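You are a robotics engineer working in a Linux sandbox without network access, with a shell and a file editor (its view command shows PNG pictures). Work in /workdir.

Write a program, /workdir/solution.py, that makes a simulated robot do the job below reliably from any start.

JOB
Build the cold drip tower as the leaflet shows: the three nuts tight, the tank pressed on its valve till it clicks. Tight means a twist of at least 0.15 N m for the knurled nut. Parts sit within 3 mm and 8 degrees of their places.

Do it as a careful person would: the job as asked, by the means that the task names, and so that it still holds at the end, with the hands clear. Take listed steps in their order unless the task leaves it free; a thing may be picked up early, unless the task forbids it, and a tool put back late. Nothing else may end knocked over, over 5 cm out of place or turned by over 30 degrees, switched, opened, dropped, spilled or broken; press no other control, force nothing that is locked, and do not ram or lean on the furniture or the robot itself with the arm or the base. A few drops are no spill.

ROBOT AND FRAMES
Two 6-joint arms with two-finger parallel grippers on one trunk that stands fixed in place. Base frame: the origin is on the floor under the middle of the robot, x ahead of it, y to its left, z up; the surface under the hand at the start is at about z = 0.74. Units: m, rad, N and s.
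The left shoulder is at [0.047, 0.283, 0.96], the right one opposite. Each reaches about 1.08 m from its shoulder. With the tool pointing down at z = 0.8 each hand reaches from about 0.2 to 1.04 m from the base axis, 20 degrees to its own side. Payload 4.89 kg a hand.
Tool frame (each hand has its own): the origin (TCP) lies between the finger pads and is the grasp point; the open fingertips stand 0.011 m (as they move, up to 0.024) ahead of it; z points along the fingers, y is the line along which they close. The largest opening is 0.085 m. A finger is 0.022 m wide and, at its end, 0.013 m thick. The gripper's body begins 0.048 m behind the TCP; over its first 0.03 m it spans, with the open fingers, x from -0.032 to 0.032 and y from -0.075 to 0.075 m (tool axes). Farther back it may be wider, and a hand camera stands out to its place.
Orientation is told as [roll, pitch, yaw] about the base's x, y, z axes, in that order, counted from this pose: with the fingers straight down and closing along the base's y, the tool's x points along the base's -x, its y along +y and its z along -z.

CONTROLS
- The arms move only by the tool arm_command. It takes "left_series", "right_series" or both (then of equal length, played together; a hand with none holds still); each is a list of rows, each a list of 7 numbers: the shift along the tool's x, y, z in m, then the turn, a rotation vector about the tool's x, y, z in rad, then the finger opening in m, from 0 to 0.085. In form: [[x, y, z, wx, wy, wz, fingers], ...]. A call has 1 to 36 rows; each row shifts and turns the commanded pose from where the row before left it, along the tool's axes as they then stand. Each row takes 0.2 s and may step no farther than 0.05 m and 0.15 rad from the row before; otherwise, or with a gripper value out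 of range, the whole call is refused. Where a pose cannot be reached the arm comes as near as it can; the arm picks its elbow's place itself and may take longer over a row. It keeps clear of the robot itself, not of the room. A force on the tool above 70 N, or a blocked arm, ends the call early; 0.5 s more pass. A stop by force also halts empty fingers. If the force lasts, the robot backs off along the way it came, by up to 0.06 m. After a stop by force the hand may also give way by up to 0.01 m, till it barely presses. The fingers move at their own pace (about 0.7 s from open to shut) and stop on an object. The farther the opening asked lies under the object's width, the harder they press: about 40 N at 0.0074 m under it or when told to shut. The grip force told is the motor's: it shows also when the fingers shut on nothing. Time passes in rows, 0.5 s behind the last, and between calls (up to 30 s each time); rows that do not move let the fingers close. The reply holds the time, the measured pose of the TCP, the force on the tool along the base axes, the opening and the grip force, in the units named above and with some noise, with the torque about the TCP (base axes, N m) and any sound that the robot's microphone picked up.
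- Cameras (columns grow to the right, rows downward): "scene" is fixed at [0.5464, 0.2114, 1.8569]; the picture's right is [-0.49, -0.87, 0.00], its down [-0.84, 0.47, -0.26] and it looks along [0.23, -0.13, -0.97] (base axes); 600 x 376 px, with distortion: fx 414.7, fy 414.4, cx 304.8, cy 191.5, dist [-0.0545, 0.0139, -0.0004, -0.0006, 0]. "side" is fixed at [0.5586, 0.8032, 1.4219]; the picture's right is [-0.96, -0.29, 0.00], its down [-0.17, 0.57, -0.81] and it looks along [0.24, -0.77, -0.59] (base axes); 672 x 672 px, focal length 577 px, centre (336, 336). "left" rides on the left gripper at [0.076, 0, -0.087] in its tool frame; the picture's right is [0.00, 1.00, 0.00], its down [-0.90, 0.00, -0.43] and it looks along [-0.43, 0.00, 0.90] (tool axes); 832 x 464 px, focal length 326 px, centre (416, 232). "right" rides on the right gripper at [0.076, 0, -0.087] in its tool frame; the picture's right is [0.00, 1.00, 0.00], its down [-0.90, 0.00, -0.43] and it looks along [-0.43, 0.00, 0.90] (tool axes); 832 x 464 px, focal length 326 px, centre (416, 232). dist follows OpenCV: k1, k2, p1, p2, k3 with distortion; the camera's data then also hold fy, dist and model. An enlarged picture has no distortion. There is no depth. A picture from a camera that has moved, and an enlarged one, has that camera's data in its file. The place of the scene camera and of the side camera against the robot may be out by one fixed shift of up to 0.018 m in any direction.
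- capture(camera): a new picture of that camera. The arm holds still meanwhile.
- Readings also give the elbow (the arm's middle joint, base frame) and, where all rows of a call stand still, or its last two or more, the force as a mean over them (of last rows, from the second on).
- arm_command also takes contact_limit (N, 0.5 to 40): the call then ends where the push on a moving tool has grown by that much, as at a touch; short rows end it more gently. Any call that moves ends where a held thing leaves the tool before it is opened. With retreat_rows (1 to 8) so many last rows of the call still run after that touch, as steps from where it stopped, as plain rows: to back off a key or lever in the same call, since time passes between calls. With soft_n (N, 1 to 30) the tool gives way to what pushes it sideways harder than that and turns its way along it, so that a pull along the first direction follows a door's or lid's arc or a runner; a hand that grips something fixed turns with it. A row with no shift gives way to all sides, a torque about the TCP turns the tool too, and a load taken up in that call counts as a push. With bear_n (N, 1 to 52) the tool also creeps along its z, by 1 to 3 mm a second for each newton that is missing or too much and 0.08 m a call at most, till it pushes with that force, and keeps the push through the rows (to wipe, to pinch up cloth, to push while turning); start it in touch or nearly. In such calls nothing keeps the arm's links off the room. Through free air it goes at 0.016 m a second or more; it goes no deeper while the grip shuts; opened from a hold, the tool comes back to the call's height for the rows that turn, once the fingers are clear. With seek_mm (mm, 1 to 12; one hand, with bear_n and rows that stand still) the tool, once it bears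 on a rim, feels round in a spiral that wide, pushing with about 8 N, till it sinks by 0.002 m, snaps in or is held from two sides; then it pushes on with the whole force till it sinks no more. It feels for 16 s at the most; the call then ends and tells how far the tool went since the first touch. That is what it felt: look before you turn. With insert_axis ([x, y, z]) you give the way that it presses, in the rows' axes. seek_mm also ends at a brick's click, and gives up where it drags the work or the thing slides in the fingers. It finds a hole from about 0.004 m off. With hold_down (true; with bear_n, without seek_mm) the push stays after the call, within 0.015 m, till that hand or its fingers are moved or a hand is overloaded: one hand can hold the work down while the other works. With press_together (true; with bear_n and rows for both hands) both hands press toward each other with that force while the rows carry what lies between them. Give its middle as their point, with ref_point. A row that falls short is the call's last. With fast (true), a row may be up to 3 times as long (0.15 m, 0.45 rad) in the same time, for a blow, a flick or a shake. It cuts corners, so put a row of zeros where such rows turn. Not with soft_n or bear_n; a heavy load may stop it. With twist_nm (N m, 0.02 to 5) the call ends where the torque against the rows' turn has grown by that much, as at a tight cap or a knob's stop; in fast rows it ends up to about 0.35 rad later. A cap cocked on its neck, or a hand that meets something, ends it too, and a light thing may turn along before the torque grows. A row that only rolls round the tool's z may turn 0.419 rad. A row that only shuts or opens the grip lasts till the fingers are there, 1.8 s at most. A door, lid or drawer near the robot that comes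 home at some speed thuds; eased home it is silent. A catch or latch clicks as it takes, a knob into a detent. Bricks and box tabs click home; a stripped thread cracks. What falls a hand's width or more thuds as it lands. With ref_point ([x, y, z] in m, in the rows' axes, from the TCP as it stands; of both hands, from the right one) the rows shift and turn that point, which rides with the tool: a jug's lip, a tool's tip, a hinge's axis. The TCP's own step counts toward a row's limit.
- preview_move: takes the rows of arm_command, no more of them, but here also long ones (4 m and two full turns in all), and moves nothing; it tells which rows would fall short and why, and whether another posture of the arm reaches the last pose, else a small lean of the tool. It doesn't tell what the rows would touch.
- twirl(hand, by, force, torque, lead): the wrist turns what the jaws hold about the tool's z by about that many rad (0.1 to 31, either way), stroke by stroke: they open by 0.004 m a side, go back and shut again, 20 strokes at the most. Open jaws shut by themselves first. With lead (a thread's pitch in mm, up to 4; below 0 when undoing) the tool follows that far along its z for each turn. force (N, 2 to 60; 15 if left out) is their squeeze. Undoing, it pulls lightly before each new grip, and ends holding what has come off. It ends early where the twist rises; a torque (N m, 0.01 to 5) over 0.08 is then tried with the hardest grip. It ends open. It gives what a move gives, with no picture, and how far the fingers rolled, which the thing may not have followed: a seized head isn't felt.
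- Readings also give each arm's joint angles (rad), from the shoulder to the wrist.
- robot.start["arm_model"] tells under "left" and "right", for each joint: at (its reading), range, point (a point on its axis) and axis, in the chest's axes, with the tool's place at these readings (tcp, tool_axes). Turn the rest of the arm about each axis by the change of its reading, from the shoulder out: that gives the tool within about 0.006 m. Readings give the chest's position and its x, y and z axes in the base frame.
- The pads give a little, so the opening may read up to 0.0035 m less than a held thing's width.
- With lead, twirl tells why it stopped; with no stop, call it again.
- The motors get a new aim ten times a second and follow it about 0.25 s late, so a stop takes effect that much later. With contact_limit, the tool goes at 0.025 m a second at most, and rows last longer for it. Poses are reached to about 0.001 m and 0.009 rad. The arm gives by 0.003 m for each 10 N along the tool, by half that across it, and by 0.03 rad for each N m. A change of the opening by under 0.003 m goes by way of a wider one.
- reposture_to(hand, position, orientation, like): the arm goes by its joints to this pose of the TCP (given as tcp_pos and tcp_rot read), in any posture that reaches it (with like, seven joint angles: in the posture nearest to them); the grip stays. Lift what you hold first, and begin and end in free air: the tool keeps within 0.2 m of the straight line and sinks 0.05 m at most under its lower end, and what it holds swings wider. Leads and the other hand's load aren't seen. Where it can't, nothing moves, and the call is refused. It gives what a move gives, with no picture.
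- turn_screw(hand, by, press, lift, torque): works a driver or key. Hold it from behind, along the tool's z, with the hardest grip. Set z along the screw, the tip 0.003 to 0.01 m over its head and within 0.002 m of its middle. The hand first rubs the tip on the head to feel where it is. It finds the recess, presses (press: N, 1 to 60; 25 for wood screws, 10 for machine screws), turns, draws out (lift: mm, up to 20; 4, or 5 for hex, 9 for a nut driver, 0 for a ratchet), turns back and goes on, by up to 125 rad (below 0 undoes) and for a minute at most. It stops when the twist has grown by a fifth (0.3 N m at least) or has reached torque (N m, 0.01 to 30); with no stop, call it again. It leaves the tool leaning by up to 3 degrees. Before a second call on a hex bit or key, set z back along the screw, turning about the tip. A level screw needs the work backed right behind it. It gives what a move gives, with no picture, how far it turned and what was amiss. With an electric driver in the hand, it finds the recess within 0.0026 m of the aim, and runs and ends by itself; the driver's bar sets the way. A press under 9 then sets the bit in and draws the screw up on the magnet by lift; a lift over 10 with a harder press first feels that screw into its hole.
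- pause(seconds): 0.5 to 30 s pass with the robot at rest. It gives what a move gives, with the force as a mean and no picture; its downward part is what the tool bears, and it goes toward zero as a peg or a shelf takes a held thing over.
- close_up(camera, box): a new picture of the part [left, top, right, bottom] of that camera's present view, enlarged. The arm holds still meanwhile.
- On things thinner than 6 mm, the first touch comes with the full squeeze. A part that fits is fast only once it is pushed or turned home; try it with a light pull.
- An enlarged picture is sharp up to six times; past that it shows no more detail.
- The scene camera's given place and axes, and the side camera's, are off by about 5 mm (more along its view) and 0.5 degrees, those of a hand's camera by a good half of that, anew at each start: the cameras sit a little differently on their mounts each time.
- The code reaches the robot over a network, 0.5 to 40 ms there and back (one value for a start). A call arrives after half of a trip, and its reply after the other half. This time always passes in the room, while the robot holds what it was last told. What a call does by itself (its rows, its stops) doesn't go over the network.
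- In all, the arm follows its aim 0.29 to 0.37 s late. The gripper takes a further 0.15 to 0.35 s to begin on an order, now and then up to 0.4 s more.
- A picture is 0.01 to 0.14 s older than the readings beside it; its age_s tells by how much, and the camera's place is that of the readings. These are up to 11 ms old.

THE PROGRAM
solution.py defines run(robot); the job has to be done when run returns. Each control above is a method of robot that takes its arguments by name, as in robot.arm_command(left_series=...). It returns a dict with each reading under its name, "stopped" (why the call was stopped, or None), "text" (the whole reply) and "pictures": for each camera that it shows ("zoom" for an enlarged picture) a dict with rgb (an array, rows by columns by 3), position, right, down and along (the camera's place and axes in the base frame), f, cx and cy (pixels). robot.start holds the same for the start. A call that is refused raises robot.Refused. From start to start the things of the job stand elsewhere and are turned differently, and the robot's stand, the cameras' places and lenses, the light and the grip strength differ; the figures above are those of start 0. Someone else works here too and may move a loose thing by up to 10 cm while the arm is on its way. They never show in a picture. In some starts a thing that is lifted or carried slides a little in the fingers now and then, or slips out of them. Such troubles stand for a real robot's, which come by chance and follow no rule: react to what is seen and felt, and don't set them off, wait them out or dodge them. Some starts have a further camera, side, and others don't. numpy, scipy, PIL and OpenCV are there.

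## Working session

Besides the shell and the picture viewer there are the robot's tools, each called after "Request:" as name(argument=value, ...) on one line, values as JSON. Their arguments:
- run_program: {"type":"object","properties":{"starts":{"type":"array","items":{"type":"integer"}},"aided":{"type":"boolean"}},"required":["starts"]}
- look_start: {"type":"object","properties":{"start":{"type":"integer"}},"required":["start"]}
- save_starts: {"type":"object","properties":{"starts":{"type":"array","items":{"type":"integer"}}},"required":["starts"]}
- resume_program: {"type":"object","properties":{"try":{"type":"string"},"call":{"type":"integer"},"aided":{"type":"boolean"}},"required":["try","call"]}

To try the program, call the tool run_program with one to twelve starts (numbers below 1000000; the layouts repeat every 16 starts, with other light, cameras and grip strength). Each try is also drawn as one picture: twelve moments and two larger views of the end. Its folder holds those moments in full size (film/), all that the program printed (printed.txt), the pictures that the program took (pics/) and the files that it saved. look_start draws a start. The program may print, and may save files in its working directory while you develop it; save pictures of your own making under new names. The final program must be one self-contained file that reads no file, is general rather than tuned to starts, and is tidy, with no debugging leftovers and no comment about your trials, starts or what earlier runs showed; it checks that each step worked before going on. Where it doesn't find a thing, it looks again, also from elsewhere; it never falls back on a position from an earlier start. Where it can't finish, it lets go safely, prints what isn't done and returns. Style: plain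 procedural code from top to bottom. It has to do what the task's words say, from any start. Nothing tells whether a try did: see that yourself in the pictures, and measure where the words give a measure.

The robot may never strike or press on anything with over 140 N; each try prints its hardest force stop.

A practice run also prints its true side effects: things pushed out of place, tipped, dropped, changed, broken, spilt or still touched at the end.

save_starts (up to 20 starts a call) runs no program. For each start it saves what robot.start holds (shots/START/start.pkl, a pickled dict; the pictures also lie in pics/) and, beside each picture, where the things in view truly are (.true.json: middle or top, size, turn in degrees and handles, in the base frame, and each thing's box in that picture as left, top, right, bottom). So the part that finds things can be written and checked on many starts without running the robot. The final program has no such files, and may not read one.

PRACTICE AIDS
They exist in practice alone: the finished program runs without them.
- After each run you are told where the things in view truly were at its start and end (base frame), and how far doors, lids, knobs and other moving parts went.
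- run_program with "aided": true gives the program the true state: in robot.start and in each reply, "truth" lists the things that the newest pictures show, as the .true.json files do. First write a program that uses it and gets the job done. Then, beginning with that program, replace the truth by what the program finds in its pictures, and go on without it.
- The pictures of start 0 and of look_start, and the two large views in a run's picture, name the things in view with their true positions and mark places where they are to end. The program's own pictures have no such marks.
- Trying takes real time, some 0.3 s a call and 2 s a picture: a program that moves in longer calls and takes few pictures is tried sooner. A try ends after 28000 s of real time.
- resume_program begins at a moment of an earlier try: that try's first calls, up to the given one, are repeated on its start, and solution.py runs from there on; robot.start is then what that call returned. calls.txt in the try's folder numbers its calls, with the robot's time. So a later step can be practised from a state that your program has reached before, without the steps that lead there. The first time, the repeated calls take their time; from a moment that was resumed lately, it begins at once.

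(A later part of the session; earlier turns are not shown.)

```bash
cd /workdir; cat dev/p4b_find.py dev/p6_survey.py dev/dbg.py; cat dev/lg.sh dev/mk.sh dev/ed.py; cat dev/tools.py
```

```text
# ---------------------------------------------------------------- finding the parts

# the prisms of a part that show its colour, and that colour against the table's: log red/green, log blue/green, log brightness
COLOURS = {
    'base': ([0], (-0.17, -0.11, -0.25)),
    'dark deck': ([0], (0.35, -0.27, -0.7)),
    'pale deck': ([0], (0.22, -0.42, -0.2)),
    'dark leg': ([0], (0.4, -0.35, -1.3)),
    'pale leg': ([0], (0.26, -0.5, -0.55)),
    'cup': ([0], (0.53, -1.1, -1.05)),
    'carafe': ([1], (-0.6, -0.8, -0.7)),
    'tank': ([1], (-0.33, 0.22, -0.75)),
    'lid': ([1], (0.36, -0.29, -0.85)),
    'valve': ([2, 3], (0.23, -0.95, -0.5)),
    'nut': ([1], (0.24, -0.9, -0.45)),
    'plate': ([1], (0, 0, 0.2)),
    'sieve': ([0, 2], (0, 0, -0.1)),
}
TRAY_COLOUR = (-0.14, 0.17, -0.55)
SURE, SEEN = 0.68, 0.55  # the quality that a fit needs in a search, and where the part is expected
CELL = 0.004
GRID = np.stack(np.meshgrid(np.arange(0.592, 1.2, CELL), np.arange(-0.58, 0.58, CELL), TABLE, indexing='ij'), -1)[:, :, 0]


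def log_colours(rgb):
    red, green, blue = np.moveaxis(np.log(rgb + 6), -1, 0)
    return np.stack([red - green, blue - green, green], -1)


def table_colour(pictures):
    """The colour that a camera gives the table, which is the brightest large thing in its wide pictures."""
    points = GRID[:100:4, ::4].reshape(-1, 3)
    colours = np.vstack([log_colours(sample(p['image'], project(p, points[in_view(p, points, [])])[None])[0]) for p in pictures])
    return np.median(colours[colours[:, 2] > np.percentile(colours[:, 2], 60)], 0)


def likeness(job, picture, colour):
    """How well each pixel matches a colour, from 0 to 1."""
    if 'colours' not in picture:
        picture['colours'] = log_colours(picture['image']) - job.white[picture['hand']]
    spread = 0.045 + 0.16 * np.hypot(colour[0], colour[1])
    off = (picture['colours'] - np.float32(colour)) / np.float32([spread, spread, 0.8])
    return np.exp(-0.5 * (off ** 2).sum(2))


def roughness(picture):
    light = np.log(picture['image'][..., 1] + 10)
    return np.clip(cv2.GaussianBlur(np.abs(light - cv2.GaussianBlur(light, (0, 0), 2)), (0, 0), 1.5) / 0.03, 0, 1)


def masked(picture, values, blockers):
    """Two layers: the values of a picture's pixels where none of the blockers shows, and 1 there; elsewhere both are 0."""
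    mask = np.ones(picture['image'].shape[:2], np.uint8)
    for shape, pose in blockers + picture['hands']:
        for prism in shape:
            rim = perimeter(prism)[::4]
            points = placed(pose, np.column_stack([np.tile(rim, (2, 1)), np.repeat(prism[6:], len(rim))]))
            points = points[placed(inverse(picture['camera']), points)[:, 2] > 0.02]
            if prism[0] != HOLE and len(points) > 2:
                cv2.fillConvexPoly(mask, cv2.convexHull(project(picture, points).astype(np.int32)), 0)
    mask = cv2.erode(mask, np.ones((5, 5), np.uint8))
    return np.dstack([values * mask, mask]).astype(np.float32)


def mean_over_views(pictures, maps, points):
    """For each group of points: the mean of the masked maps at their pixels. It counts less where little is seen."""
    total = 0
    for picture, layers in zip(pictures, maps):
        pixels = project(picture, points.reshape(-1, *points.shape[-2:]))
        total = total + np.vstack([cv2.remap(layers, part[..., 0], part[..., 1], cv2.INTER_LINEAR).mean(1)
                                   for part in np.array_split(pixels, 1 + len(pixels) // 30000)])
    return (total[:, 0] / (total[:, 1] + 0.25)).reshape(points.shape[:-2])


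def blockers_of(job, but=()):
    return [(thing.shape, thing.pose) for thing in job.things if thing.pose is not None and all(thing is not other for other in but)]


def resting_poses(name):
    """The poses in which a part can stand on the table or on a tray, relative to its spot on the table."""
    yaws = np.radians(np.arange(0, 360, 12)) if name in ANGULAR[:3] else [0]
    return [upright(0, 0, z, yaw) for z in ((0.003, 0.021) if 'deck' in name else (0.002,)) for yaw in yaws]


def colour_points(thing):
    """Points of a part that show its colour."""
    prisms, points = COLOURS[thing.name][0], []
    for prism in (thing.shape[k] for k in prisms):
        rim = outline(prism)[0]
        rim = rim[np.linspace(0, len(rim), 24 // len(prisms), endpoint=False).astype(int)] - prism[1:3]
        inset = 1 if thing.name in ('carafe', 'plate') else max(0.7, 1 - 0.006 / prism[3])
        points.append(np.column_stack([rim * inset + prism[1:3], np.resize(np.linspace(*prism[6:], 7)[1:6], len(rim))]))
    return np.vstack(points)


def candidates(job, pictures, thing, rests, allowed):
    """The poses in which the part's colour points fall best on its colour, with their scores, the best first."""
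    points = colour_points(thing)
    maps = [likeness(job, picture, COLOURS[thing.name][1]) for picture in pictures]
    if thing.name in ('plate', 'sieve'):
        maps = [values ** 0.125 * roughness(picture) for values, picture in zip(maps, pictures)]
    maps = [masked(picture, values, blockers_of(job, [thing])) for picture, values in zip(pictures, maps)]
    middle, reach = points.mean(0), np.ptp(points[:, :2], axis=0).max() / 2
    rough = mean_over_views(pictures, maps, GRID[:, :, None] + placed(rests[0], middle)[2] * UP)
    rough = ndimage.uniform_filter(rough, 1 + 2 * int(reach / CELL + 0.5)) * allowed
    spots = GRID.reshape(-1, 3)[np.argsort(-rough, axis=None)[:300 if len(rests) > 1 else 2000]]
    rests = [shifted(rest, -(rest[1] @ middle) * [1, 1, 0]) for rest in rests]
    scores = mean_over_views(pictures, maps, spots[:, None] + np.array([placed(rest, points) for rest in rests])[:, None])
    found = []
    for k, spot in zip(*np.unravel_index(np.argsort(-scores, axis=None)[:3000], scores.shape)):
        if len(found) < 8 and scores[k, spot] > 0.05 and all(
                np.linalg.norm(spots[spot] - spots[other]) > max(reach, 0.015) or np.trace(rests[k][1].T @ rests[j][1]) < 2.4
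                for j, other in found):
            found.append((k, spot))
    return [(scores[k, spot], shifted(rests[k], spots[spot])) for k, spot in found]


def refit(job, pictures, thing, pose, shift, lean, spin):
    """Fits a part that is about at this pose. A round part keeps its turn."""
    spread = [shift, shift, shift, lean, lean, spin * (thing.name in ANGULAR)]
    return fit(pictures, thing.shape, pose, spread, blockers_of(job, [thing]), pose[1], pose[0] + pose[1] @ middle_of(thing))


def find(job, pictures, thing, near=None):
    """The best fit of a part anywhere on the table, or within reach of a point."""
    allowed = (room_distance(job, GRID + 0.015 * UP, [thing]) > 0.004) & ((GRID[..., 0] < 1.015) | (GRID[..., 1] < 0.04))
    if near is not None:
        allowed &= np.linalg.norm((GRID - near)[..., :2], axis=2) < 0.2
    best, worth = SimpleNamespace(quality=0), 0
    for score, pose in candidates(job, pictures, thing, resting_poses(thing.name), allowed):
        if score > worth:
            found = refit(job, pictures, thing, pose, 3 * MM, 0.02, 0.07)
            if found.quality ** 2 * score > worth:
                best, worth = found, found.quality ** 2 * score
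    if worth:
        again = refit(job, pictures, thing, best.pose, 2 * MM, 0.03, 0.02)
        best = again if again.quality > best.quality - 0.02 else best
    return best

# ---------------------------------------------------------------- surveying the table

# where each hand takes its wide pictures: x, y, heading, tilt
STATIONS = {'left': [(0.68, 0.36, 0, 0), (0.74, 0.36, -1.2, 0), (0.74, 0.16, 0, 0), (0.86, 0.12, 0, 0.3)],
            'right': [(0.74, -0.16, 0, 0), (0.92, -0.32, 0, 0.3), (0.74, -0.36, 1.2, 0), (0.68, -0.36, 0, 0)]}
PADS = [slab(0.01, 2.68, 0.005, -26.2, 8.2, (10.8, 47.53 * side)) for side in (1, -1)]
MOUNT_SPREAD = np.array([3, 3, 4, 5, 5, 5]) * MM


def stand_back(job, hand):
    """Takes an empty hand out of the way."""
    goal = np.array([0.52, 0.36 * SIDE[hand], 1.05]), FINGERS_DOWN
    if np.linalg.norm(job.aim[hand][0] - goal[0]) > 0.01:
        travel(job, hand, goal, rest=0)


def take_round(job, ahead=0.0):
    """Wide pictures of the whole table, from both hands."""
    pictures = []
    for hand in SIDE:
        stand_back(job, OTHER[hand])
        job.gap[hand] = OPEN
        for x, y, heading, tilt in STATIONS[hand]:
            if travel(job, hand, (np.array([x + ahead, y, 1.08 - abs(ahead)]), tool_frame(heading, tilt))):
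                pictures.append(capture(job, hand))
    return pictures


def calibrate(job, pictures, fits=()):
    """Finds how the cameras sit on their mounts, from the open finger pads in the pictures and from the fits of parts."""
    pads = []
    for hand in SIDE:
        found = []
        for picture in pictures:
            if picture['hand'] == hand:
                eye, axes = picture['camera']
                found.append(fit([dict(picture, hands=[])], PADS, picture['tool'], MOUNT_SPREAD, axes=axes, pivot=eye))
                found[-1].pose = picture['tool']
        pads += [one for one in found if one.quality > max(other.quality for other in found) - 0.07]
    errors = adjust(pads + list(fits), [np.zeros(6)] * len(pads) + [[0.01, 0.01, 0.01, 0.03, 0.03, 0.03]] * len(fits), MOUNT_SPREAD)
    for hand in SIDE:
        job.mount[hand] = job.mount[hand] + errors[hand]
    for picture in pictures:
        picture['camera'] = on_mount(picture['camera'], errors[picture['hand']])


def named(job, name):
    return [thing for thing in job.things if thing.name == name]


def survey(job):
    """Finds all parts, and where the table and the trays are bare."""
    pictures = take_round(job)
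    calibrate(job, pictures)
    job.white = {hand: table_colour([picture for picture in pictures if picture['hand'] == hand]) for hand in SIDE}
    fits = []
    for thing in job.things:
        fits.append(find(job, pictures, thing))
        thing.pose = fits[-1].pose if fits[-1].quality > SURE else None
    calibrate(job, pictures, [found for thing, found in zip(job.things, fits) if thing.pose is not None])
    for thing, found in zip(job.things, fits):
        thing.pose = thing.pose and found.pose
    for ahead in (-0.05, 0.05):
        missing = [thing for thing in job.things if thing.pose is None]
        pictures += take_round(job, ahead) if missing else []
        for thing in missing:
            found = find(job, pictures, thing)
            thing.pose = found.pose if found.quality > SURE else None
    for thing in job.things:
        if thing.pose is None:
            raise RuntimeError(f'the {thing.name} is nowhere to be seen')
    for legs in named(job, 'dark leg'), named(job, 'pale leg'):
        legs.sort(key=lambda leg: leg.pose[0][1])
        row = legs[-1].pose[0] - legs[0].pose[0]
        for leg in legs:
            leg.pose = upright(*leg.pose[0], np.arctan2(row[1], row[0]))
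    map_ground(job, pictures)


def map_ground(job, pictures):
    """For each cell of the grid: how far the bare table reaches round it, and how far the flat floor of a tray."""
    def seen(maps):
        maps = [masked(picture, values, blockers_of(job)) for picture, values in zip(pictures, maps)]
        return mean_over_views(pictures, maps, GRID[:, :, None] + 0.003 * UP)

    table = seen([likeness(job, picture, (0, 0, -0.2)) ** 0.3 for picture in pictures]) > 0.45
    tray = (seen([likeness(job, picture, TRAY_COLOUR) ** 0.5 * (1 - roughness(picture)) for picture in pictures]) > 0.3) & ~table
    for thing in job.things:
        if thing.pose[0][2] < TABLE + 2.5 * MM:
            local = placed(inverse(thing.pose), GRID)
            table |= np.min([prism_distance(prism[:6] + (-1, 1), local) for prism in thing.shape], 0) < 0.012
    table &= GRID[..., 0] < 1.0
    job.table_room, job.tray_room = (CELL * ndimage.distance_transform_edt(np.pad(ndimage.median_filter(bare, 3), 1))[1:-1, 1:-1]
                                     for bare in (table, tray))




import pickle, time, os, traceback
JOB = [None]
START = int(os.getcwd().split('start')[-1]) if 'start' in os.getcwd() else 0
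NAMES={'tower base':'base','coffee carafe':'carafe','filter cup':'cup','filter sieve':'sieve','shower plate':'plate','drip valve':'valve','tank lid':'lid','knurled nut':'nut'}
def log(*a):
    with open('log.txt','a') as f: print('%4.0f'%(JOB[0].reply.get('time_s',0) if JOB[0] else 0),*a,file=f)
def mm(v,n=1): return '['+' '.join('%.*f'%(n,x*1000) for x in np.ravel(v))+']'
def ps(p): return '-' if p is None else '%s y%.1f l%.1f'%(mm(p[0]),np.degrees(yaw_of(p)),np.degrees(lean_of(p)))
def extra(r):
    return [l[:150] for l in r['text'].split('\n') if l and not l.startswith(('left_','right_','chest','time_s','left joints','right joints'))]
def brief(job,h,tag=''):
    st=job.reply
    log('   ',tag,h[0],mm(st[h+'_tcp_pos']),'F',st[h+'_wrist_force'],'T',st[h+'_wrist_torque'],'gap',st[h+'_finger_gap'],st[h+'_finger_force'],extra(st))
def truth(job,thing):
    ts=[t for t in TRUTH if NAMES.get(t['name'],t['name'])==thing.name]
    if not ts or thing.pose is None: return ''
    t=min(ts,key=lambda t:np.linalg.norm(np.array(t['centre'])-thing.pose[0]-0.03*UP)); yaw=np.radians(t['yaw'])
    p=np.array([t['centre'][0],t['centre'][1],t['foot_top_z'][0]])-turn(UP*yaw)@[0,{'base':15.5,'dark deck':17.1,'pale deck':17.1}.get(thing.name,0)*MM,0]
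    return 'TRUE%s y%.0f l%.0f'%(mm(p-thing.pose[0]),t['yaw'],t['tilt']) if np.linalg.norm(p-thing.pose[0])<0.03 else ''
def wrapf(name,after,before=None):
    f=globals()[name]
    def g(*a,**k):
        m=before(*a,**k) if before else None
        r=f(*a,**k); after(r,m,*a,**k); return r
    globals()[name]=g
Q=[]
wrapf('refit',lambda r,m,job,pics,thing,*a:Q.append('%s%.0f'%(thing.name[0],r.quality*100)))
wrapf('fit_held',lambda r,m,job,pics,thing:Q.append('H%.0f'%(r.quality*100)))
def _find(r,m,job,pics,thing,*a): del Q[m:]; Q.append('%s%.0f'%(thing.name[0],r.quality*100))
wrapf('find',_find,lambda *a:len(Q))
def qs():
    s=' '.join(Q); Q.clear(); return s
def _take(r,m,job,hand,reply,resync=False):
    JOB[0]=job
    e=[l for l in extra(reply) if ('heard' in l or 'left the tool' in l or 'short by' in l or ('stopped' in l and 'contact' not in l and 'as was asked' not in l))]
    if e: log('    !',hand,e)
wrapf('take_reply',_take)
def _survey(r,m,job):
    log('SURVEY',qs(),'cpu %.0f'%time.process_time(),mm(job.mount['left']),mm(job.mount['right']))
    pickle.dump(dict(things=[(t.name,t.pose) for t in job.things],mount=job.mount,white=job.white,table_room=job.table_room,tray_room=job.tray_room),open('survey.pkl','wb'))
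wrapf('survey',_survey)
wrapf('choose_site',lambda r,m,job,steps:log('SITE',ps(r[0]),[t.name for t in r[1]],'cpu %.0f'%time.process_time()))
wrapf('move',lambda r,m,job,thing,place:log('  =>',r,thing.name,ps(thing.pose),'seat',mm(thing.pose[0]-seat_of(place)[0])),lambda job,thing,place:log('== MOVE',thing.name,ps(thing.pose),'to',ps(seat_of(place))))
wrapf('pick_up',lambda r,m,job,thing,hand,o:log('  pick',r,hand,'tilt %.0f'%np.degrees(o.tilt),qs(),'gap',job.reply[hand+'_finger_gap'],job.reply[hand+'_finger_force'],'d',mm(thing.pose[0]-m[0]-0.035*UP*r)),lambda job,thing,hand,o:thing.pose)
wrapf('travel',lambda r,m,job,hand,goal,**k:r or log('    ! travel failed',hand,mm(goal[0]),job.reply.get('stopped')))
wrapf('watch',lambda r,m,*a,**k:r or log('    ! watch failed'))
wrapf('look_again',lambda r,m,job,thing:log('  look_again',thing.name,qs(),ps(thing.pose)))
PICS=[]
TRUTH=[]
DIS=[]
def _pic(r,m,job,hand,reply):
    TRUTH[:]=reply.get('truth',[])
wrapf('picture_of',_pic)
wrapf('look',lambda r,m,*a,**k:PICS.append(r))
NREC=[0]
def _measure(r,m,job,thing,place,hands):
    NREC[0]+=1; tgt=target_for(thing,place)
    log('  meas%d'%NREC[0],r,qs(),'moved',mm(thing.pose[0]-m[0][0]),'seat moved',mm(tgt[0]-m[1][0]),'off',mm(thing.pose[0]-tgt[0]),'y%.1f l%.1f'%(np.degrees(wrap(yaw_of(thing.pose)-yaw_of(tgt))),np.degrees(lean_of(thing.pose))),truth(job,thing))
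    pickle.dump(dict(pics=[dict(p,image=cv2.imencode('.jpg',p['image'].round().astype(np.uint8),[1,95])[1]) for p in PICS[-len(hands):]],index=[t is thing for t in job.things].index(True),before=m[2],things=[(t.name,t.pose,t.hand) for t in job.things]),open('rec%03d.pkl'%NREC[0],'wb')); PICS.clear()
wrapf('measure',_measure,lambda job,thing,place,hands:(thing.pose,seat_of(place),[t.pose for t in job.things]))
wrapf('lower',lambda r,m,job,thing,place:log('  lower',mm(thing.pose[0]-seat_of(place)[0]),'from',mm(m),'F',job.reply.get((thing.hand or 'left')+'_wrist_force'),'stop' if job.reply['stopped'] else 'free'),lambda job,thing,place:thing.pose[0]-seat_of(place)[0])
_run=run
def run(robot):
    try: _run(robot)
    except Exception: log(traceback.format_exc()); print('EXCEPTION')
    log('END cpu %.0f'%time.process_time())
#!/bin/bash
# lg.sh run [from-pattern] [lines]
f=/workdir/runs/$1/log.txt
sed 's/ True / /; s/\[-0\.0/[0.0/g; s/ -0\.0/ 0.0/g; s/stopped in row [0-9]* ([a-z]* hand): //; s/; the commanded pose[^"]*//; s/the force on the tool changed by as much as was asked/contact/' $f | grep -A${3:-400} -m1 "${2:-SURVEY}" | cut -c1-${4:-200}
#!/bin/bash
cd /workdir; cat dev/p[0-8]*_*.py "$@" > solution.py; python3 -c "compile(open('solution.py').read(),'s','exec')"
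def sub(f,*pairs):
    s=open(f).read()
    for a,b in zip(pairs[::2],pairs[1::2]):
        assert a in s,(f,a); s=s.replace(a,b)
    open(f,'w').write(s)
import sys,json,glob,pickle,os
from PIL import Image
for f in sorted(glob.glob('/workdir/dev/p[0-8]*_*.py')): exec(open(f).read())
def loadpic(png,mount=None,hand=None):
    d=json.load(open(png[:-4]+'.json')); rgb=np.array(Image.open(png).convert('RGB'))
    R=Rotation.from_matrix(np.array([d['right'],d['down'],d['along']]).T).as_matrix()
    return dict(pose=(np.array(d['position']),R),camera=on_mount((np.array(d['position']),R),np.zeros(6) if mount is None else mount),f=d['f'],cx=d['cx'],cy=d['cy'],mount=np.zeros(6) if mount is None else mount,rgb=rgb,image=cv2.GaussianBlur(rgb.astype(np.float32),(0,0),0.7),hands=[(hand_shape(OPEN),chain((np.array(d['position']),R),inverse(CAMERA)))],hand=hand or ('left' if 'left' in png else 'right'))
def draw(pic,items,others=(),up=1):
    im=(255*(pic['rgb']/255.)**0.7).astype(np.uint8)
    im=cv2.resize(im,None,fx=up,fy=up,interpolation=cv2.INTER_CUBIC)
    for k,(shape,pose) in enumerate(items):
        pts=visible_edges(pic,shape,pose,list(others)+[it for j,it in enumerate(items) if j!=k])[0]
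        if len(pts)==0: continue
        for u,v in (project(pic,placed(pose,pts))+0.5)*up-0.5:
            cv2.circle(im,(int(u*16),int(v*16)),14,[(0,255,255),(255,0,255),(0,255,0)][k%3],-1,cv2.LINE_AA,4)
    return im
def crop(im,pic,P,half,up=1):
    u,v=(project(pic,np.array([P]))[0]*up).astype(int)
    big=np.pad(im,((half,half),(half,half),(0,0)))
    u=np.clip(u,0,im.shape[1]); v=np.clip(v,0,im.shape[0])
    return big[v:v+2*half,u:u+2*half][::-1,::-1]
def sheet(ims,cols,out='/workdir/pics/m1.png'):
    h=max(i.shape[0] for i in ims); w=max(i.shape[1] for i in ims)
    W=np.zeros((h*((len(ims)+cols-1)//cols),w*cols,3),np.uint8)
    for k,i in enumerate(ims): W[(k//cols)*h:(k//cols)*h+i.shape[0],(k%cols)*w:(k%cols)*w+i.shape[1]]=i
    Image.fromarray(W).save(out)
NAMES={'tower base':'base','coffee carafe':'carafe','filter cup':'cup','filter sieve':'sieve','shower plate':'plate','drip valve':'valve','tank lid':'lid','knurled nut':'nut'}
def true_pose(t):
    n=NAMES.get(t['name'],t['name']); yaw=np.radians(t['yaw'])
    off={'base':15.5,'dark deck':17.1,'pale deck':17.1}.get(n,0)*MM
    p=np.array([t['centre'][0],t['centre'][1],t['foot_top_z'][0]])-turn(UP*yaw)@[0,off,0]
    return n,(p,turn(UP*yaw))
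def truths(s):
    seen={}
    for f in sorted(glob.glob(f'/workdir/shots/{s%16}/pics/*.true.json')):
        for t in json.load(open(f))['things']: seen[(t['name'],tuple(t['centre']))]=t
    return [true_pose(t) for t in seen.values()]
def refine_shape(name,groups,params,iters=4):
    """groups: list of (pics,pose); params: list of lists of (prism,field) that change together"""
    shape=[list(p) for p in SHAPES[name]]; poses=[g[1] for g in groups]
    for it in range(iters):
        A=[];b=[];w=[]; n=len(params); G=len(groups)
        for gi,(pics,_) in enumerate(groups):
            pose=poses[gi]
            for pic in pics:
                eye=pic['camera'][0]; le=placed(inverse(pose),eye)
                pts,tan=model_edges(shape,le); own=np.concatenate([[k]*len(model_edges([p],le)[0]) for k,p in enumerate(shape)])
                seen=in_view(pic,placed(pose,pts),[(shape,pose)]+pic['hands'])
                if seen.sum()<5: continue
                pts,tan,own=pts[seen],tan[seen],own[seen]
                width=[0.9,0.6,0.35,0.25,0.25,0.25][it]*MM
                P,N,S=edge_profiles(pic,(pts,tan),pose,3*width); off,wt=edge_offsets(S,3*width,width)
                J=np.zeros((len(P),n+4*G)); Nl=N@pose[1]
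                for k,grp in enumerate(params):
                    for (pi,fld) in grp:
                        m=own==pi; pr=shape[pi]
                        if fld=='r':
                            flat=np.abs(tan[:,2])<0.5
                            out=np.where(flat[:,None],np.cross(tan,UP),unit((pts-[pr[1],pr[2],0])*[1,1,0]))
                            J[m,k]+=(out*Nl).sum(1)[m]
                        elif fld in('z0','z1'):
                            z=pr[6 if fld=='z0' else 7]; J[m&(np.abs(pts[:,2]-z)<1e-6),k]+=Nl[m&(np.abs(pts[:,2]-z)<1e-6),2]
                        elif fld=='x': J[m,k]+=Nl[m,0]*np.sign(pr[1])
                        elif fld=='y': J[m,k]+=Nl[m,1]
                J[:,n+4*gi:n+4*gi+3]=N; J[:,n+4*gi+3]=np.cross(P-pose[0],N)[:,2]
                A.append(J); b.append(off); w.append(wt)
        A=np.vstack(A); b=np.concatenate(b); w=np.concatenate(w)
        reg=np.diag([0.3]*n+[0.01,0.01,0.3,1e-5]*G)
        d=np.linalg.solve((A.T*w)@A+reg,(A.T*w)@b)
        for k,grp in enumerate(params):
            for pi,fld in grp:
                pr=shape[pi]
                if fld=='r': pr[3]+=d[k];pr[4]+=d[k];pr[5]=max(pr[5]+d[k],0.0002) if pr[5]>0.001 else pr[5]
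                elif fld=='x': pr[1]+=d[k]*np.sign(pr[1])
                else: pr[{'y':2,'z0':6,'z1':7}[fld]]+=d[k]
        for gi in range(G):
            e=d[n+4*gi:n+4*gi+4]; poses[gi]=(poses[gi][0]+e[:3],turn(UP*e[3])@poses[gi][1])
    print(name,'pose',np.round(poses[0][0],4))
    for p in shape: print('   ',p[0],np.round(np.array(p[1:])*1000,2))
    return shape,poses

def loadrec(run,k):
    r=pickle.load(open(f'/workdir/runs/{run}/rec{k:02d}.pkl','rb'))
    for p in r['pics']: p['rgb']=p['image']; p['image']=p['image'].astype(np.float32)
    return r
def show(p): return (255*(p['rgb']/255.)**0.7).astype(np.uint8)[::-1,::-1]
def runpic(run,name):
    V=pickle.load(open(f'/workdir/runs/{run}/survey.pkl','rb')); f=f'/workdir/runs/{run}/pics/{name}.png'
    d=json.load(open(f[:-4]+'.json')); hand=('left' if 'left' in name else 'right') if 'zoom' not in name else None
    return V,f
def drawq(pic,found,up=1):
    im=cv2.resize((255*(np.clip(pic['image'],0,255)/255.)**0.7).astype(np.uint8),None,fx=up,fy=up,interpolation=cv2.INTER_CUBIC)
    for f in found:
        for p,own,planes,w in f.marks:
            if p['image'] is not pic['image']: continue
            P=placed(f.pose,own); e=np.abs((placed(inverse(p['camera']),P)*planes).sum(1)); fine=max(1.5*pixel_size(p,f.pose[0]),0.3*MM)
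            for (u,v),good in zip((project(pic,P)+0.5)*up-0.5,(w>0.05)&(e<0.7*fine)): cv2.circle(im,(int(u*16),int(v*16)),20,(0,255,0) if good else (255,0,0),-1,cv2.LINE_AA,4)
    return im[::-1,::-1]
def rec(run,k):
    r=pickle.load(open(f'/workdir/runs/{run}/rec{k:03d}.pkl','rb'))
    for p in r['pics']: p['rgb']=cv2.imdecode(p['image'],1); p['image']=p['rgb'].astype(np.float32)
    r['job']=SimpleNamespace(things=[SimpleNamespace(name=n,shape=SHAPES[n],pose=p,hand=h) for n,p,h in r['things']]); r['thing']=r['job'].things[r['index']]
    return r
```

```bash
cd /workdir; ls runs | tail -8; ls runs/022_start27 | head -20; grep -n -i "nut" runs/022_start27/log.txt | head -40 | cut -c1-220; wc -l runs/022_start27/calls.txt; tail -3 runs/022_start27/calls.txt | cut -c1-200
```

```text
020_start27
021_start21
021_start22
021_start23
021_start27
022_start22
022_start23
022_start27
calls.txt
film
film.png
log.txt
pics
printed.txt
rec001.pkl
rec002.pkl
rec003.pkl
rec004.pkl
rec005.pkl
rec006.pkl
rec007.pkl
rec008.pkl
rec009.pkl
rec010.pkl
rec011.pkl
rec012.pkl
rec013.pkl
rec014.pkl
96: 803 == MOVE nut [935.1 210.6 739.6] y-0.6 l5.2 to [791.5 56.0 965.0] y91.0 l0.0
117: 927   => False nut [792.0 57.4 984.0] y-14.0 l0.4 seat [0.5 0.4 18.3]
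118: 927 == MOVE nut [792.0 57.4 984.0] y-14.0 l0.4 to [724.0 -160.0 745.0] y-14.0 l0.0
119: 930   => False nut [792.0 57.4 984.0] y-14.0 l0.4 seat [68.0 217.4 239.0]
120: 930 == MOVE nut [792.0 57.4 984.0] y-14.0 l0.4 to [724.0 -208.0 745.0] y-14.0 l0.0
121: 930   => False nut [792.0 57.4 984.0] y-14.0 l0.4 seat [68.0 265.4 239.0]
122: 930 == MOVE nut [792.0 57.4 984.0] y-14.0 l0.4 to [688.0 -184.0 745.0] y-14.0 l0.0
123: 930   => False nut [792.0 57.4 984.0] y-14.0 l0.4 seat [104.0 241.4 239.0]
124: 930 == MOVE nut [792.0 57.4 984.0] y-14.0 l0.4 to [760.0 -184.0 745.0] y-14.0 l0.0
125: 930   => False nut [792.0 57.4 984.0] y-14.0 l0.4 seat [32.0 241.4 239.0]
126: 930 == MOVE nut [792.0 57.4 984.0] y-14.0 l0.4 to [724.0 -460.0 740.0] y-14.0 l0.0
127: 930   => False nut [792.0 57.4 984.0] y-14.0 l0.4 seat [68.0 517.4 244.0]
128: 930 == MOVE nut [792.0 57.4 984.0] y-14.0 l0.4 to [688.0 -136.0 745.0] y-14.0 l0.0
129: 930   => False nut [792.0 57.4 984.0] y-14.0 l0.4 seat [104.0 193.4 239.0]
130: 930 == MOVE nut [792.0 57.4 984.0] y-14.0 l0.4 to [796.0 -160.0 745.0] y-14.0 l0.0
131: 930   => False nut [792.0 57.4 984.0] y-14.0 l0.4 seat [-4.0 217.4 239.0]
132: 930 == MOVE nut [792.0 57.4 984.0] y-14.0 l0.4 to [796.0 -208.0 745.0] y-14.0 l0.0
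133: 930   => False nut [792.0 57.4 984.0] y-14.0 l0.4 seat [-4.0 265.4 239.0]
611 runs/022_start27/calls.txt
609 926.6 s close_up
610 930.1 s arm_command
611 933.9 s arm_command
```

```bash
cd /workdir; dev/lg.sh 022_start27 "MOVE nut" 22 230; echo; dev/lg.sh 022_start23 "MOVE nut" 24 230; awk '$2>780 && $2<870' runs/022_start27/calls.txt | tr '\n' ';'; ls runs/022_start27/pics | tail -5; ls start0/pics
```

```text
 803 == MOVE nut [935.1 210.6 739.6] y-0.6 l5.2 to [791.5 56.0 965.0] y91.0 l0.0
 828   pick left tilt 0 n65 n84 gap 0.022 26.0 d [-1.3 -0.2 -1.4]
 836   meas39 H84 p82 p88 moved [-2.6 -0.3 2.7] seat moved [0.8 0.3 0.2] off [-3.5 -0.2 27.7] y0.0 l1.3 
 844   meas40 H84 p81 p90 moved [-0.1 -0.2 0.1] seat moved [0.4 0.1 -0.1] off [-1.2 -1.0 14.6] y0.0 l0.4 
 853   lower [-0.7 0.5 12.5] from [-0.7 0.6 15.6] F [0.0, -0.6, 1.2] stop
 854   meas41 H78 p78 p77 moved [-0.1 0.0 -0.1] seat moved [-0.3 -0.2 0.0] off [-0.4 0.8 17.7] y0.0 l0.7 
 862   meas42 H82 p89 p94 moved [0.0 0.0 0.0] seat moved [-0.6 -0.2 0.3] off [0.8 0.0 14.3] y0.0 l0.4 
 868   lower [-0.6 0.1 6.4] from [-0.2 0.0 14.6] F [-0.6, -1.2, 1.3] stop
 869   meas43 H83 p37 p46 moved [0.6 0.0 -0.2] seat moved [0.0 0.0 0.0] off [0.4 0.0 17.4] y0.0 l0.2 
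 875   meas44 H82 p38 p44 moved [-0.7 -0.1 0.0] seat moved [0.0 0.0 0.0] off [-1.2 0.9 14.5] y0.0 l0.1 
 885   lower [-0.5 0.7 6.2] from [-0.3 1.3 14.4] F [0.8, -0.4, 1.0] stop
 886   meas45 H82 p37 p49 moved [0.5 0.5 0.0] seat moved [0.0 0.0 0.0] off [0.3 1.7 17.9] y0.0 l0.5 
 889   meas46 H84 p41 p54 moved [0.3 -0.1 0.0] seat moved [0.0 0.0 0.0] off [1.3 -0.3 14.9] y0.0 l0.2 
 899   lower [1.0 0.0 5.6] from [0.4 0.3 14.2] F [-1.2, -0.1, 1.0] stop
 901   meas47 H84 p35 p40 moved [-0.4 0.0 0.0] seat moved [0.0 0.0 0.0] off [0.6 -0.2 18.5] y0.0 l0.2 
 903   meas48 H84 p39 p54 moved [0.2 -0.4 0.2] seat moved [0.0 0.0 0.0] off [-0.6 -0.7 15.3] y0.0 l0.5 
 913   lower [-0.5 -0.9 6.3] from [-0.1 -0.9 14.1] F [0.3, 0.4, 0.6] stop
 914   meas49 H84 p35 p43 moved [0.1 0.2 -0.1] seat moved [0.0 0.0 0.0] off [-0.5 -0.4 17.7] y0.0 l0.2 
 918   meas50 H81 p42 p57 moved [-0.1 0.2 -0.3] seat moved [-0.3 1.1 0.3] off [0.2 -0.1 14.3] y0.0 l0.1 
 925   lower [0.3 0.6 5.7] from [0.1 0.9 13.9] F [-0.4, 0.3, 0.6] stop
 927   meas51 H82 p37 p43 moved [0.1 -0.2 0.2] seat moved [0.0 0.0 0.0] off [0.5 0.4 18.3] y0.0 l0.4 
 927   => False nut [792.0 57.4 984.0] y-14.0 l0.4 seat [0.5 0.4 18.3]
 927 == MOVE nut [792.0 57.4 984.0] y-14.0 l0.4 to [724.0 -160.0 745.0] y-14.0 l0.0

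 762 == MOVE nut [967.9 239.9 738.7] y-0.0 l5.0 to [792.8 56.3 962.8] y89.9 l0.0
 762   => False nut [967.9 239.9 738.7] y-0.0 l5.0 seat [175.1 183.6 -224.1]
 762 == MOVE nut [967.9 239.9 738.7] y-0.0 l5.0 to [724.0 308.0 745.0] y-0.0 l0.0
 786   pick left tilt 15 n77 n92 gap 0.0236 44.3 d [-1.9 -0.8 -0.2]
 789   meas44 H96 moved [-0.6 0.4 1.1] seat moved [0.0 0.0 0.0] off [-1.3 0.8 14.2] y0.0 l0.4 TRUE[0.3 -0.8 -0.2] y171 l1
 796   lower [-0.1 -0.3 0.0] from [-0.2 -0.1 3.1] F [0.0, 0.1, 1.1] stop
 799   meas45 n88 moved [0.1 -0.3 -1.5] seat moved [0.0 0.0 0.0] off [0.1 -0.3 -1.5] y0.0 l1.5 TRUE[-0.1 0.3 1.5] y171 l0
 799   => nut [724.1 307.7 743.5] y-0.1 l1.5 seat [0.1 -0.3 -1.5]
 799 == MOVE nut [724.1 307.7 743.5] y-0.1 l1.5 to [792.8 56.3 962.8] y89.9 l0.0
 810   pick left tilt 0 n88 n92 gap 0.0136 0.0 d [-0.2 0.1 0.5]
 812     ! left ['the held thing left the tool
 812     ! travel failed left [792.8 56.3 1019.1] the held thing left the tool
 841   look_again nut n89 [724.3 308.5 744.0] y-0.0 l1.7
 862   pick left tilt 0 n79 n87 gap 0.0225 44.1 d [-1.7 -0.7 0.0]
 871   meas46 H85 p82 p80 moved [-0.4 -0.1 1.0] seat moved [0.0 -0.7 -0.7] off [-2.5 -0.8 30.5] y0.0 l0.8 TRUE[0.7 0.1 -0.6] y143 l2
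 875   meas47 H82 p79 p95 moved [0.2 -0.1 -0.2] seat moved [0.3 0.1 0.2] off [-0.2 -0.3 14.4] y0.0 l0.4 TRUE[1.2 0.5 -0.7] y143 l2
 884   lower [-0.7 0.4 8.6] from [-0.1 0.2 14.9] F [-0.9, 0.4, -0.2] stop
 886   meas48 H83 p36 p61 moved [0.1 0.1 -0.5] seat moved [0.4 -0.4 0.9] off [-0.7 0.1 16.0] y0.0 l0.6 TRUE[0.3 0.6 -0.2] y143 l1
 893   meas49 H81 p38 p55 moved [0.3 -0.2 0.0] seat moved [0.0 0.0 0.0] off [0.6 0.3 15.0] y0.0 l0.8 TRUE[0.0 0.4 -0.2] y143 l2
 900   lower [-0.1 0.3 7.4] from [0.2 -0.2 14.1] F [-0.4, 0.5, 0.8] stop
 902   meas50 H81 p35 p44 moved [-1.2 0.5 0.5] seat moved [0.0 0.0 0.0] off [-1.4 0.9 18.6] y0.0 l0.7 TRUE[1.0 -0.2 0.2] y143 l1
 909   meas51 H76 p39 p68 moved [0.6 -0.8 -0.3] seat moved [0.0 -0.2 0.1] off [0.4 0.1 14.4] y0.0 l0.9 TRUE[0.2 0.8 0.3] y143 l1
 918   lower [0.8 0.2 7.8] from [0.7 0.9 14.1] F [-1.3, 0.7, 0.5] stop
 920   meas52 H82 p35 p42 moved [0.0 0.9 -0.3] seat moved [0.0 0.0 0.0] off [0.6 1.2 17.8] y0.0 l1.4 TRUE[0.0 -0.3 -0.1] y142 l1
 924   meas53 H81 p36 p48 moved [-0.1 -0.4 0.2] seat moved [0.0 0.0 0.0] off [1.0 -0.6 14.5] y0.0 l0.2 TRUE[0.7 0.5 0.2] y142 l2
476 780.3 s arm_command;477 781.3 s arm_command;478 782.4 s arm_command;479 783.5 s arm_command;480 784.5 s arm_command;481 785.6 s arm_command;482 785.6 s close_up;483 785.7 s close_up;484 786.9 s arm_command;485 788.0 s arm_command;486 789.1 s arm_command;487 790.1 s arm_command;488 791.2 s arm_command;489 792.3 s arm_command;490 793.3 s arm_command;491 799.0 s arm_command;492 800.6 s arm_command;493 802.7 s arm_command;494 802.7 s close_up;495 802.8 s close_up;496 808.0 s arm_command;497 813.7 s arm_command;498 813.7 s close_up;499 814.9 s arm_command;500 817.3 s arm_command;501 818.4 s arm_command;502 819.5 s arm_command;503 820.5 s arm_command;504 821.6 s arm_command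;505 822.7 s arm_command;506 824.1 s arm_command;507 825.4 s arm_command;508 827.7 s arm_command;509 832.6 s arm_command;510 836.1 s arm_command;511 836.1 s close_up;512 836.1 s close_up;513 837.2 s arm_command;514 838.9 s arm_command;515 840.0 s arm_command;516 841.0 s arm_command;517 842.1 s arm_command;518 843.2 s arm_command;519 844.2 s arm_command;520 844.2 s close_up;521 844.3 s close_up;522 845.3 s arm_command;523 846.4 s arm_command;524 847.5 s arm_command;525 848.5 s arm_command;526 849.6 s arm_command;527 850.7 s arm_command;528 851.7 s arm_command;529 853.3 s arm_command;530 854.4 s arm_command;531 854.4 s close_up;532 854.5 s close_up;533 855.7 s arm_command;534 856.8 s arm_command;535 857.8 s arm_command;536 858.9 s arm_command;537 859.9 s arm_command;538 861.0 s arm_command;539 862.1 s arm_command;540 862.1 s close_up;541 862.1 s close_up;542 863.2 s arm_command;543 864.3 s arm_command;544 865.4 s arm_command;545 867.9 s arm_command;546 869.4 s arm_command;547 869.4 s close_up;548 869.4 s close_up;652_zoom.png
659_zoom.json
659_zoom.png
660_zoom.json
660_zoom.png
000_left.json
000_left.png
000_right.json
000_right.png
000_scene.json
000_scene.png
000_side.json
000_side.png
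```

```bash
cd /workdir; cat runs/022_start27/log.txt | sed -n 1,95p | cut -c1-170
```

```text
  31 SURVEY b91 d89 p90 d92 d88 d88 p94 p91 p90 c83 c88 t86 l95 v82 n80 n88 n94 p84 s94 cpu 28 [-1.5 2.4 0.7 1.0 3.8 -2.4] [2.1 -0.1 -0.1 -1.5 -2.4 -0.5]
  31 SITE [736.0 56.0 740.0] y-90.0 l0.0 [] cpu 29
  31 == MOVE base [769.8 58.8 740.3] y5.5 l0.2 to [736.0 56.0 740.0] y-90.0 l0.0
  79   pick True left tilt 0 b84 b85 gap 0.07 30.4 d [0.0 -0.4 -1.1]
  86   meas1 True H85 moved [-0.8 1.1 -0.2] seat moved [0.0 0.0 0.0] off [-1.0 0.6 15.4] y-0.1 l4.2 TRUE[0.5 -1.6 -8.4] y-90 l4
  97   lower [-0.1 -0.0 0.1] from [-0.2 -0.4 2.4] F [0.0, 1.2, -7.4] stop
 100   meas2 True b84 moved [-0.0 0.3 -0.3] seat moved [0.0 0.0 0.0] off [-0.0 0.3 -0.3] y0.3 l0.3 TRUE[0.5 -0.3 0.3] y-90 l0
 100   => True base [736.0 56.3 739.7] y-89.7 l0.3 seat [-0.0 0.3 -0.3]
 100 == MOVE carafe [785.8 -253.4 745.7] y0.0 l0.9 to [736.0 56.4 759.7] y-89.7 l0.0
 117   pick True right tilt 0 c82 c86 gap 0.0582 29.7 d [-1.0 0.5 -1.0]
 126   meas3 True H79 b85 moved [-0.3 -0.4 0.7] seat moved [-0.4 -0.3 0.0] off [-2.0 0.3 21.1] y0.0 l0.2 TRUE[0.4 0.5 -0.9] y-60 l0
 132   meas4 True H74 b85 moved [0.0 -0.0 -0.2] seat moved [-0.0 0.1 0.1] off [-0.3 -0.1 8.4] y0.0 l0.1 TRUE[0.7 -0.2 -0.2] y-60 l0
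 141   lower [0.1 0.4 0.3] from [-0.2 0.0 8.5] F [0.1, -0.3, 0.6] stop
 145   meas5 True c76 b85 moved [0.3 0.1 0.1] seat moved [0.0 -0.3 -0.1] off [0.2 0.4 0.3] y0.0 l0.3 TRUE[0.1 0.7 0.0] y-60 l0
 145   => True carafe [735.9 56.3 760.0] y30.8 l0.3 seat [0.2 0.4 0.3]
 145 == MOVE dark leg [928.7 -85.8 746.1] y90.0 l0.0 to [791.8 56.4 759.8] y-89.5 l0.0
 166   pick True right tilt 30 d97 d97 gap 0.0097 30.2 d [-0.9 -0.1 -1.4]
 174   meas6 True H94 b84 moved [0.1 -0.0 0.8] seat moved [-0.1 0.1 -0.2] off [0.2 -0.7 29.3] y0.1 l0.0 TRUE[0.1 0.2 0.1] y-89 l0
 182   meas7 True H92 b83 moved [-0.0 -0.5 -0.1] seat moved [-0.1 -0.2 -0.0] off [-0.4 -0.5 16.6] y0.2 l0.2 TRUE[-0.2 0.2 -0.3] y-89 l0
 194   lower [0.5 -0.3 0.6] from [0.0 0.3 16.0] F [-0.7, -0.6, 8.3] free
 198   meas8 True d91 b88 moved [0.3 -0.0 0.5] seat moved [0.0 0.1 -0.1] off [0.3 -0.1 0.6] y0.1 l0.1 TRUE[0.1 -0.2 -0.1] y-89 l0
 198   => True dark leg [791.9 56.2 760.1] y90.5 l0.1 seat [0.3 -0.1 0.6]
 198 == MOVE dark leg [928.4 -165.4 745.8] y90.0 l0.0 to [715.2 108.1 759.4] y-89.6 l0.0
 220   pick True right tilt 15 d97 d96 gap 0.0099 30.0 d [-0.6 0.3 -1.7]
 236   meas9 True H95 b90 moved [-0.3 -0.3 0.7] seat moved [0.5 -0.1 0.4] off [-2.7 -1.4 28.3] y0.1 l0.6 TRUE[1.0 0.4 -0.1] y-89 l0
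 244   meas10 True H94 b92 moved [-0.1 -0.3 0.2] seat moved [-0.1 -0.1 0.1] off [-0.0 0.5 16.8] y-0.0 l0.3 TRUE[0.4 0.6 -0.6] y-89 l0
 257   lower [-0.9 0.3 0.6] from [-0.6 0.2 16.4] F [0.1, -0.4, 10.0] free
 260   meas11 True d93 b91 moved [-0.2 0.2 0.1] seat moved [-0.1 -0.0 0.0] off [-0.1 0.2 0.1] y0.2 l0.1 TRUE[-0.4 -0.1 0.0] y-89 l0
 260   => True dark leg [715.4 108.1 760.0] y90.6 l0.1 seat [-0.1 0.2 0.1]
 260 == MOVE dark leg [928.5 -245.8 746.3] y90.0 l0.0 to [716.3 3.5 760.0] y-89.6 l0.0
 283   pick True right tilt 15 d96 d97 gap 0.0102 29.9 d [-0.1 1.3 -2.7]
 294   meas12 True H91 b88 moved [-0.8 -0.6 1.4] seat moved [-0.0 0.4 0.1] off [-1.5 -1.2 30.2] y0.0 l0.4 TRUE[0.3 0.3 -0.3] y-89 l0
 303   meas13 True H99 b82 moved [-0.0 -0.3 -0.1] seat moved [0.1 -0.2 -0.4] off [-0.1 0.6 17.1] y0.5 l0.2 TRUE[0.8 0.7 -0.7] y-89 l0
 316   lower [0.3 0.4 0.7] from [-0.2 0.2 15.9] F [-1.2, -2.3, 8.9] free
 319   meas14 True d94 b90 moved [0.1 0.4 0.7] seat moved [-0.1 0.1 0.2] off [0.2 0.2 0.6] y0.4 l0.1 TRUE[0.6 0.9 -0.4] y-89 l0
 319   => True dark leg [716.4 4.1 760.4] y90.8 l0.1 seat [0.2 0.2 0.6]
 319 == MOVE dark deck [858.1 429.8 761.0] y-90.1 l0.3 to [735.6 56.5 860.5] y-89.6 l0.0
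 342   pick True left tilt 0 d96 d94 gap 0.0464 24.8 d [-0.4 -0.3 -0.1]
 353   meas15 True H83 b90 d83 d94 d94 moved [-0.8 0.6 0.5] seat moved [0.3 -0.1 -0.0] off [-1.8 1.8 38.1] y0.9 l0.5 TRUE[0.8 0.5 -1.6] y-89 l1
 361   meas16 True H84 b80 d88 d98 d94 moved [0.1 0.0 -0.0] seat moved [0.2 0.1 -0.1] off [-0.5 -0.7 26.5] y0.1 l0.4 TRUE[1.3 0.2 -2.0] y-90 l1
 372   lower [0.0 0.2 0.5] from [0.2 -0.1 26.9] F [-0.1, -0.5, 0.4] stop
 376   meas17 True d86 b84 d80 d91 d84 moved [-0.2 -0.0 0.2] seat moved [-0.3 -0.3 0.2] off [0.1 0.3 0.0] y-0.0 l0.1 TRUE[0.1 0.5 -0.7] y-90 l0
 376   => True dark deck [735.8 56.5 860.7] y-89.8 l0.1 seat [0.1 0.3 0.0]
 376 == MOVE cup [694.8 -246.4 745.6] y0.0 l0.7 to [735.9 56.5 846.4] y-89.8 l0.0
 398   pick True right tilt 0 c88 c88 gap 0.0458 28.2 d [0.9 0.7 -1.5]
 406   meas18 True H80 d87 moved [-0.4 -0.7 1.5] seat moved [-0.1 -0.3 -0.2] off [-2.9 0.0 41.4] y0.0 l0.2 TRUE[0.1 0.7 -0.7] y-140 l1
 414   meas19 True H76 d89 moved [-0.0 0.1 0.0] seat moved [0.1 0.1 -0.0] off [0.2 -0.2 27.0] y0.0 l0.1 TRUE[0.0 -0.2 -1.2] y-140 l1
 424   lower [0.0 -0.5 -0.2] from [0.1 -0.0 27.1] F [1.0, -0.3, 1.4] stop
 428   meas20 True c77 d85 moved [0.5 -0.2 -0.1] seat moved [-0.2 0.1 0.1] off [0.7 -0.3 -0.2] y0.0 l0.7 TRUE[-0.3 -0.1 -1.0] y-140 l0
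 428   => True cup [736.3 56.1 846.0] y30.3 l0.7 seat [0.7 -0.3 -0.2]
 428 == MOVE sieve [797.0 -90.4 747.0] y-0.0 l0.6 to [736.3 56.1 851.0] y30.3 l0.0
 448   pick True right tilt 0 s84 s86 gap 0.0117 29.9 d [-1.0 -0.7 -2.1]
 457   meas21 True H87 d87 c77 moved [-0.2 -0.4 1.8] seat moved [0.1 -0.2 -0.3] off [-1.2 -0.9 77.7] y0.0 l0.6 TRUE[0.9 1.0 -1.4] y-4 l1
 461   meas22 True H79 d86 c79 moved [-0.1 0.2 -0.1] seat moved [0.0 0.1 0.4] off [-0.1 0.3 63.1] y0.0 l0.3 TRUE[0.7 0.7 -1.2] y-4 l1
 478   lower [-1.1 0.8 13.0] from [0.3 0.0 63.9] F [0.2, -0.4, 0.9] stop
 481   meas23 True s97 d86 c76 moved [-1.2 0.7 -1.0] seat moved [0.0 -0.1 -0.3] off [-1.3 0.8 -0.7] y0.0 l0.2 TRUE[0.8 0.4 -1.1] y-2 l0
 481   => True sieve [735.2 56.6 850.1] y-29.6 l0.2 seat [-1.3 0.8 -0.7]
 481 == MOVE plate [756.9 235.6 741.4] y-0.0 l0.8 to [735.8 55.8 906.2] y30.3 l0.0
 502   pick False left tilt 0 p82 p90 gap 0.0324 0.1 d [0.4 0.2 -2.1]
 536   look_again plate p4 p5 p90 [819.7 166.0 741.5] y0.0 l0.3
 536   pick False left tilt 0  gap 0.0852 0.0 d [62.5 -69.8 2.2]
 558   pick True left tilt 30 p68 p72 gap 0.0139 27.5 d [-0.7 -0.5 -2.0]
 571   meas24 True H67 d88 c65 moved [-1.6 0.0 1.3] seat moved [-0.4 0.3 -0.2] off [-1.3 0.6 22.9] y0.0 l0.6 TRUE[0.9 0.3 -0.9] y-122 l1
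 576   meas25 True H64 d79 c68 moved [0.2 0.2 0.3] seat moved [0.1 -0.1 0.3] off [0.2 0.2 8.1] y0.0 l0.6 TRUE[1.2 -0.2 -0.4] y-122 l0
 587   lower [0.4 0.4 -0.2] from [0.4 0.2 8.1] F [-0.1, 0.8, 0.9] stop
 590   meas26 True p60 d88 c82 moved [-0.2 -0.3 -0.5] seat moved [-0.2 -0.2 0.3] off [-0.1 -0.1 -0.8] y0.0 l0.6 TRUE[0.7 0.4 -0.8] y-122 l0
 590   => True plate [735.3 55.6 905.8] y60.6 l0.6 seat [-0.1 -0.1 -0.8]
 590 == MOVE pale leg [865.9 -85.5 746.4] y90.1 l0.0 to [790.6 56.2 870.5] y90.8 l0.0
 613   pick True right tilt 15 p96 p96 gap 0.0201 29.9 d [-0.1 -0.4 -1.5]
 621   meas27 True H98 d97 d88 moved [-0.1 0.4 0.1] seat moved [0.8 0.0 -0.2] off [-2.5 0.3 29.8] y0.3 l0.3 TRUE[1.1 0.5 -0.1] y-89 l0
 629   meas28 True H100 d96 d91 moved [-0.3 0.0 -0.0] seat moved [-0.0 -0.3 0.0] off [0.7 0.3 16.0] y0.5 l0.2 TRUE[0.9 0.8 -0.3] y-89 l0
 637   lower [0.1 -0.0 -0.1] from [0.1 -0.1 17.2] F [-0.6, 0.4, 7.0] free
 642   meas29 True p96 d93 d0 moved [0.4 -0.3 -0.3] seat moved [0.4 -0.3 -0.2] off [0.0 0.1 -0.1] y0.2 l0.1 TRUE[0.2 0.3 0.0] y-90 l0
 642   => True pale leg [791.8 55.7 870.0] y91.0 l0.1 seat [0.0 0.1 -0.1]
 642 == MOVE pale leg [866.1 -165.5 746.7] y90.1 l0.0 to [715.2 107.7 869.5] y90.7 l0.0
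 663   pick True right tilt 0 p99 p98 gap 0.0197 28.1 d [-0.3 0.4 -0.8]
 673   meas30 True H96 d89 d91 moved [0.1 -0.2 -0.2] seat moved [0.3 0.9 1.3] off [-2.4 -1.0 28.3] y-0.0 l0.3 TRUE[0.9 0.3 -1.1] y-89 l0
 678   meas31 True H96 d90 d84 moved [-0.3 0.2 -0.1] seat moved [-0.3 0.0 0.1] off [-0.0 -0.0 16.2] y-0.2 l0.3 TRUE[0.8 0.3 -1.1] y-89 l0
 690   lower [0.2 -0.0 -0.6] from [0.1 0.5 16.3] F [-1.4, -0.4, 7.1] free
 694   meas32 True p96 d92 d97 moved [0.3 -0.0 -0.6] seat moved [0.1 -0.1 0.1] off [0.3 0.0 -0.6] y-0.0 l0.1 TRUE[0.4 0.3 -0.4] y-89 l0
 694   => True pale leg [715.6 108.7 870.4] y91.1 l0.1 seat [0.3 0.0 -0.6]
 694 == MOVE pale leg [866.2 -245.7 746.6] y90.1 l0.0 to [716.3 3.6 870.7] y90.1 l0.0
 712   pick True right tilt 0 p98 p96 gap 0.0195 28.1 d [0.3 1.3 -0.2]
 720   meas33 True H96 d95 d81 moved [-0.1 0.0 -0.9] seat moved [0.0 0.6 -0.3] off [-0.7 -0.5 30.1] y0.0 l0.8 TRUE[1.4 0.3 -0.5] y-90 l1
 728   meas34 True H95 d92 d84 moved [0.2 0.0 0.4] seat moved [-0.2 0.1 0.4] off [-0.8 0.0 16.8] y-0.2 l0.2 TRUE[0.6 0.6 -0.6] y-90 l0
 741   lower [0.8 0.0 -0.3] from [0.9 -0.3 16.6] F [-0.6, 0.2, 7.4] free
 745   meas35 True p93 d93 d84 moved [0.5 -0.1 -0.2] seat moved [0.2 0.2 -0.2] off [0.3 -0.2 0.0] y-0.0 l0.1 TRUE[0.3 -0.3 -0.6] y-89 l0
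 745   => True pale leg [716.7 4.3 870.6] y90.6 l0.1 seat [0.3 -0.2 0.0]
 745 == MOVE pale deck [708.0 429.4 761.6] y-90.1 l1.2 to [735.9 56.6 954.9] y-89.6 l0.0
 764   pick True left tilt 45 p93 p97 gap 0.0602 26.4 d [-1.4 -0.1 -0.9]
 777   meas36 True H83 d100 p93 p94 p92 moved [-0.6 -0.5 -0.5] seat moved [-0.4 -0.3 -0.4] off [-0.9 0.2 36.4] y2.1 l0.3 TRUE[0.3 0.9 0.2] y-88 l0
 786   meas37 True H83 d90 p96 p94 p95 moved [0.1 0.3 -0.0] seat moved [0.0 0.3 -0.1] off [0.3 0.5 24.6] y0.1 l0.1 TRUE[0.1 1.0 0.0] y-90 l0
 799   lower [0.1 0.2 0.0] from [0.7 0.7 24.6] F [1.1, 0.0, 0.6] stop
 803   meas38 True p79 d89 p85 p96 p93 moved [0.2 0.3 0.2] seat moved [-0.1 -0.3 0.4] off [0.3 0.6 -0.2] y-0.0 l0.2 TRUE[0.1 0.3 0.5] y-90 l0
 803   => True pale deck [735.8 56.7 954.5] y-89.8 l0.2 seat [0.3 0.6 -0.2]
```

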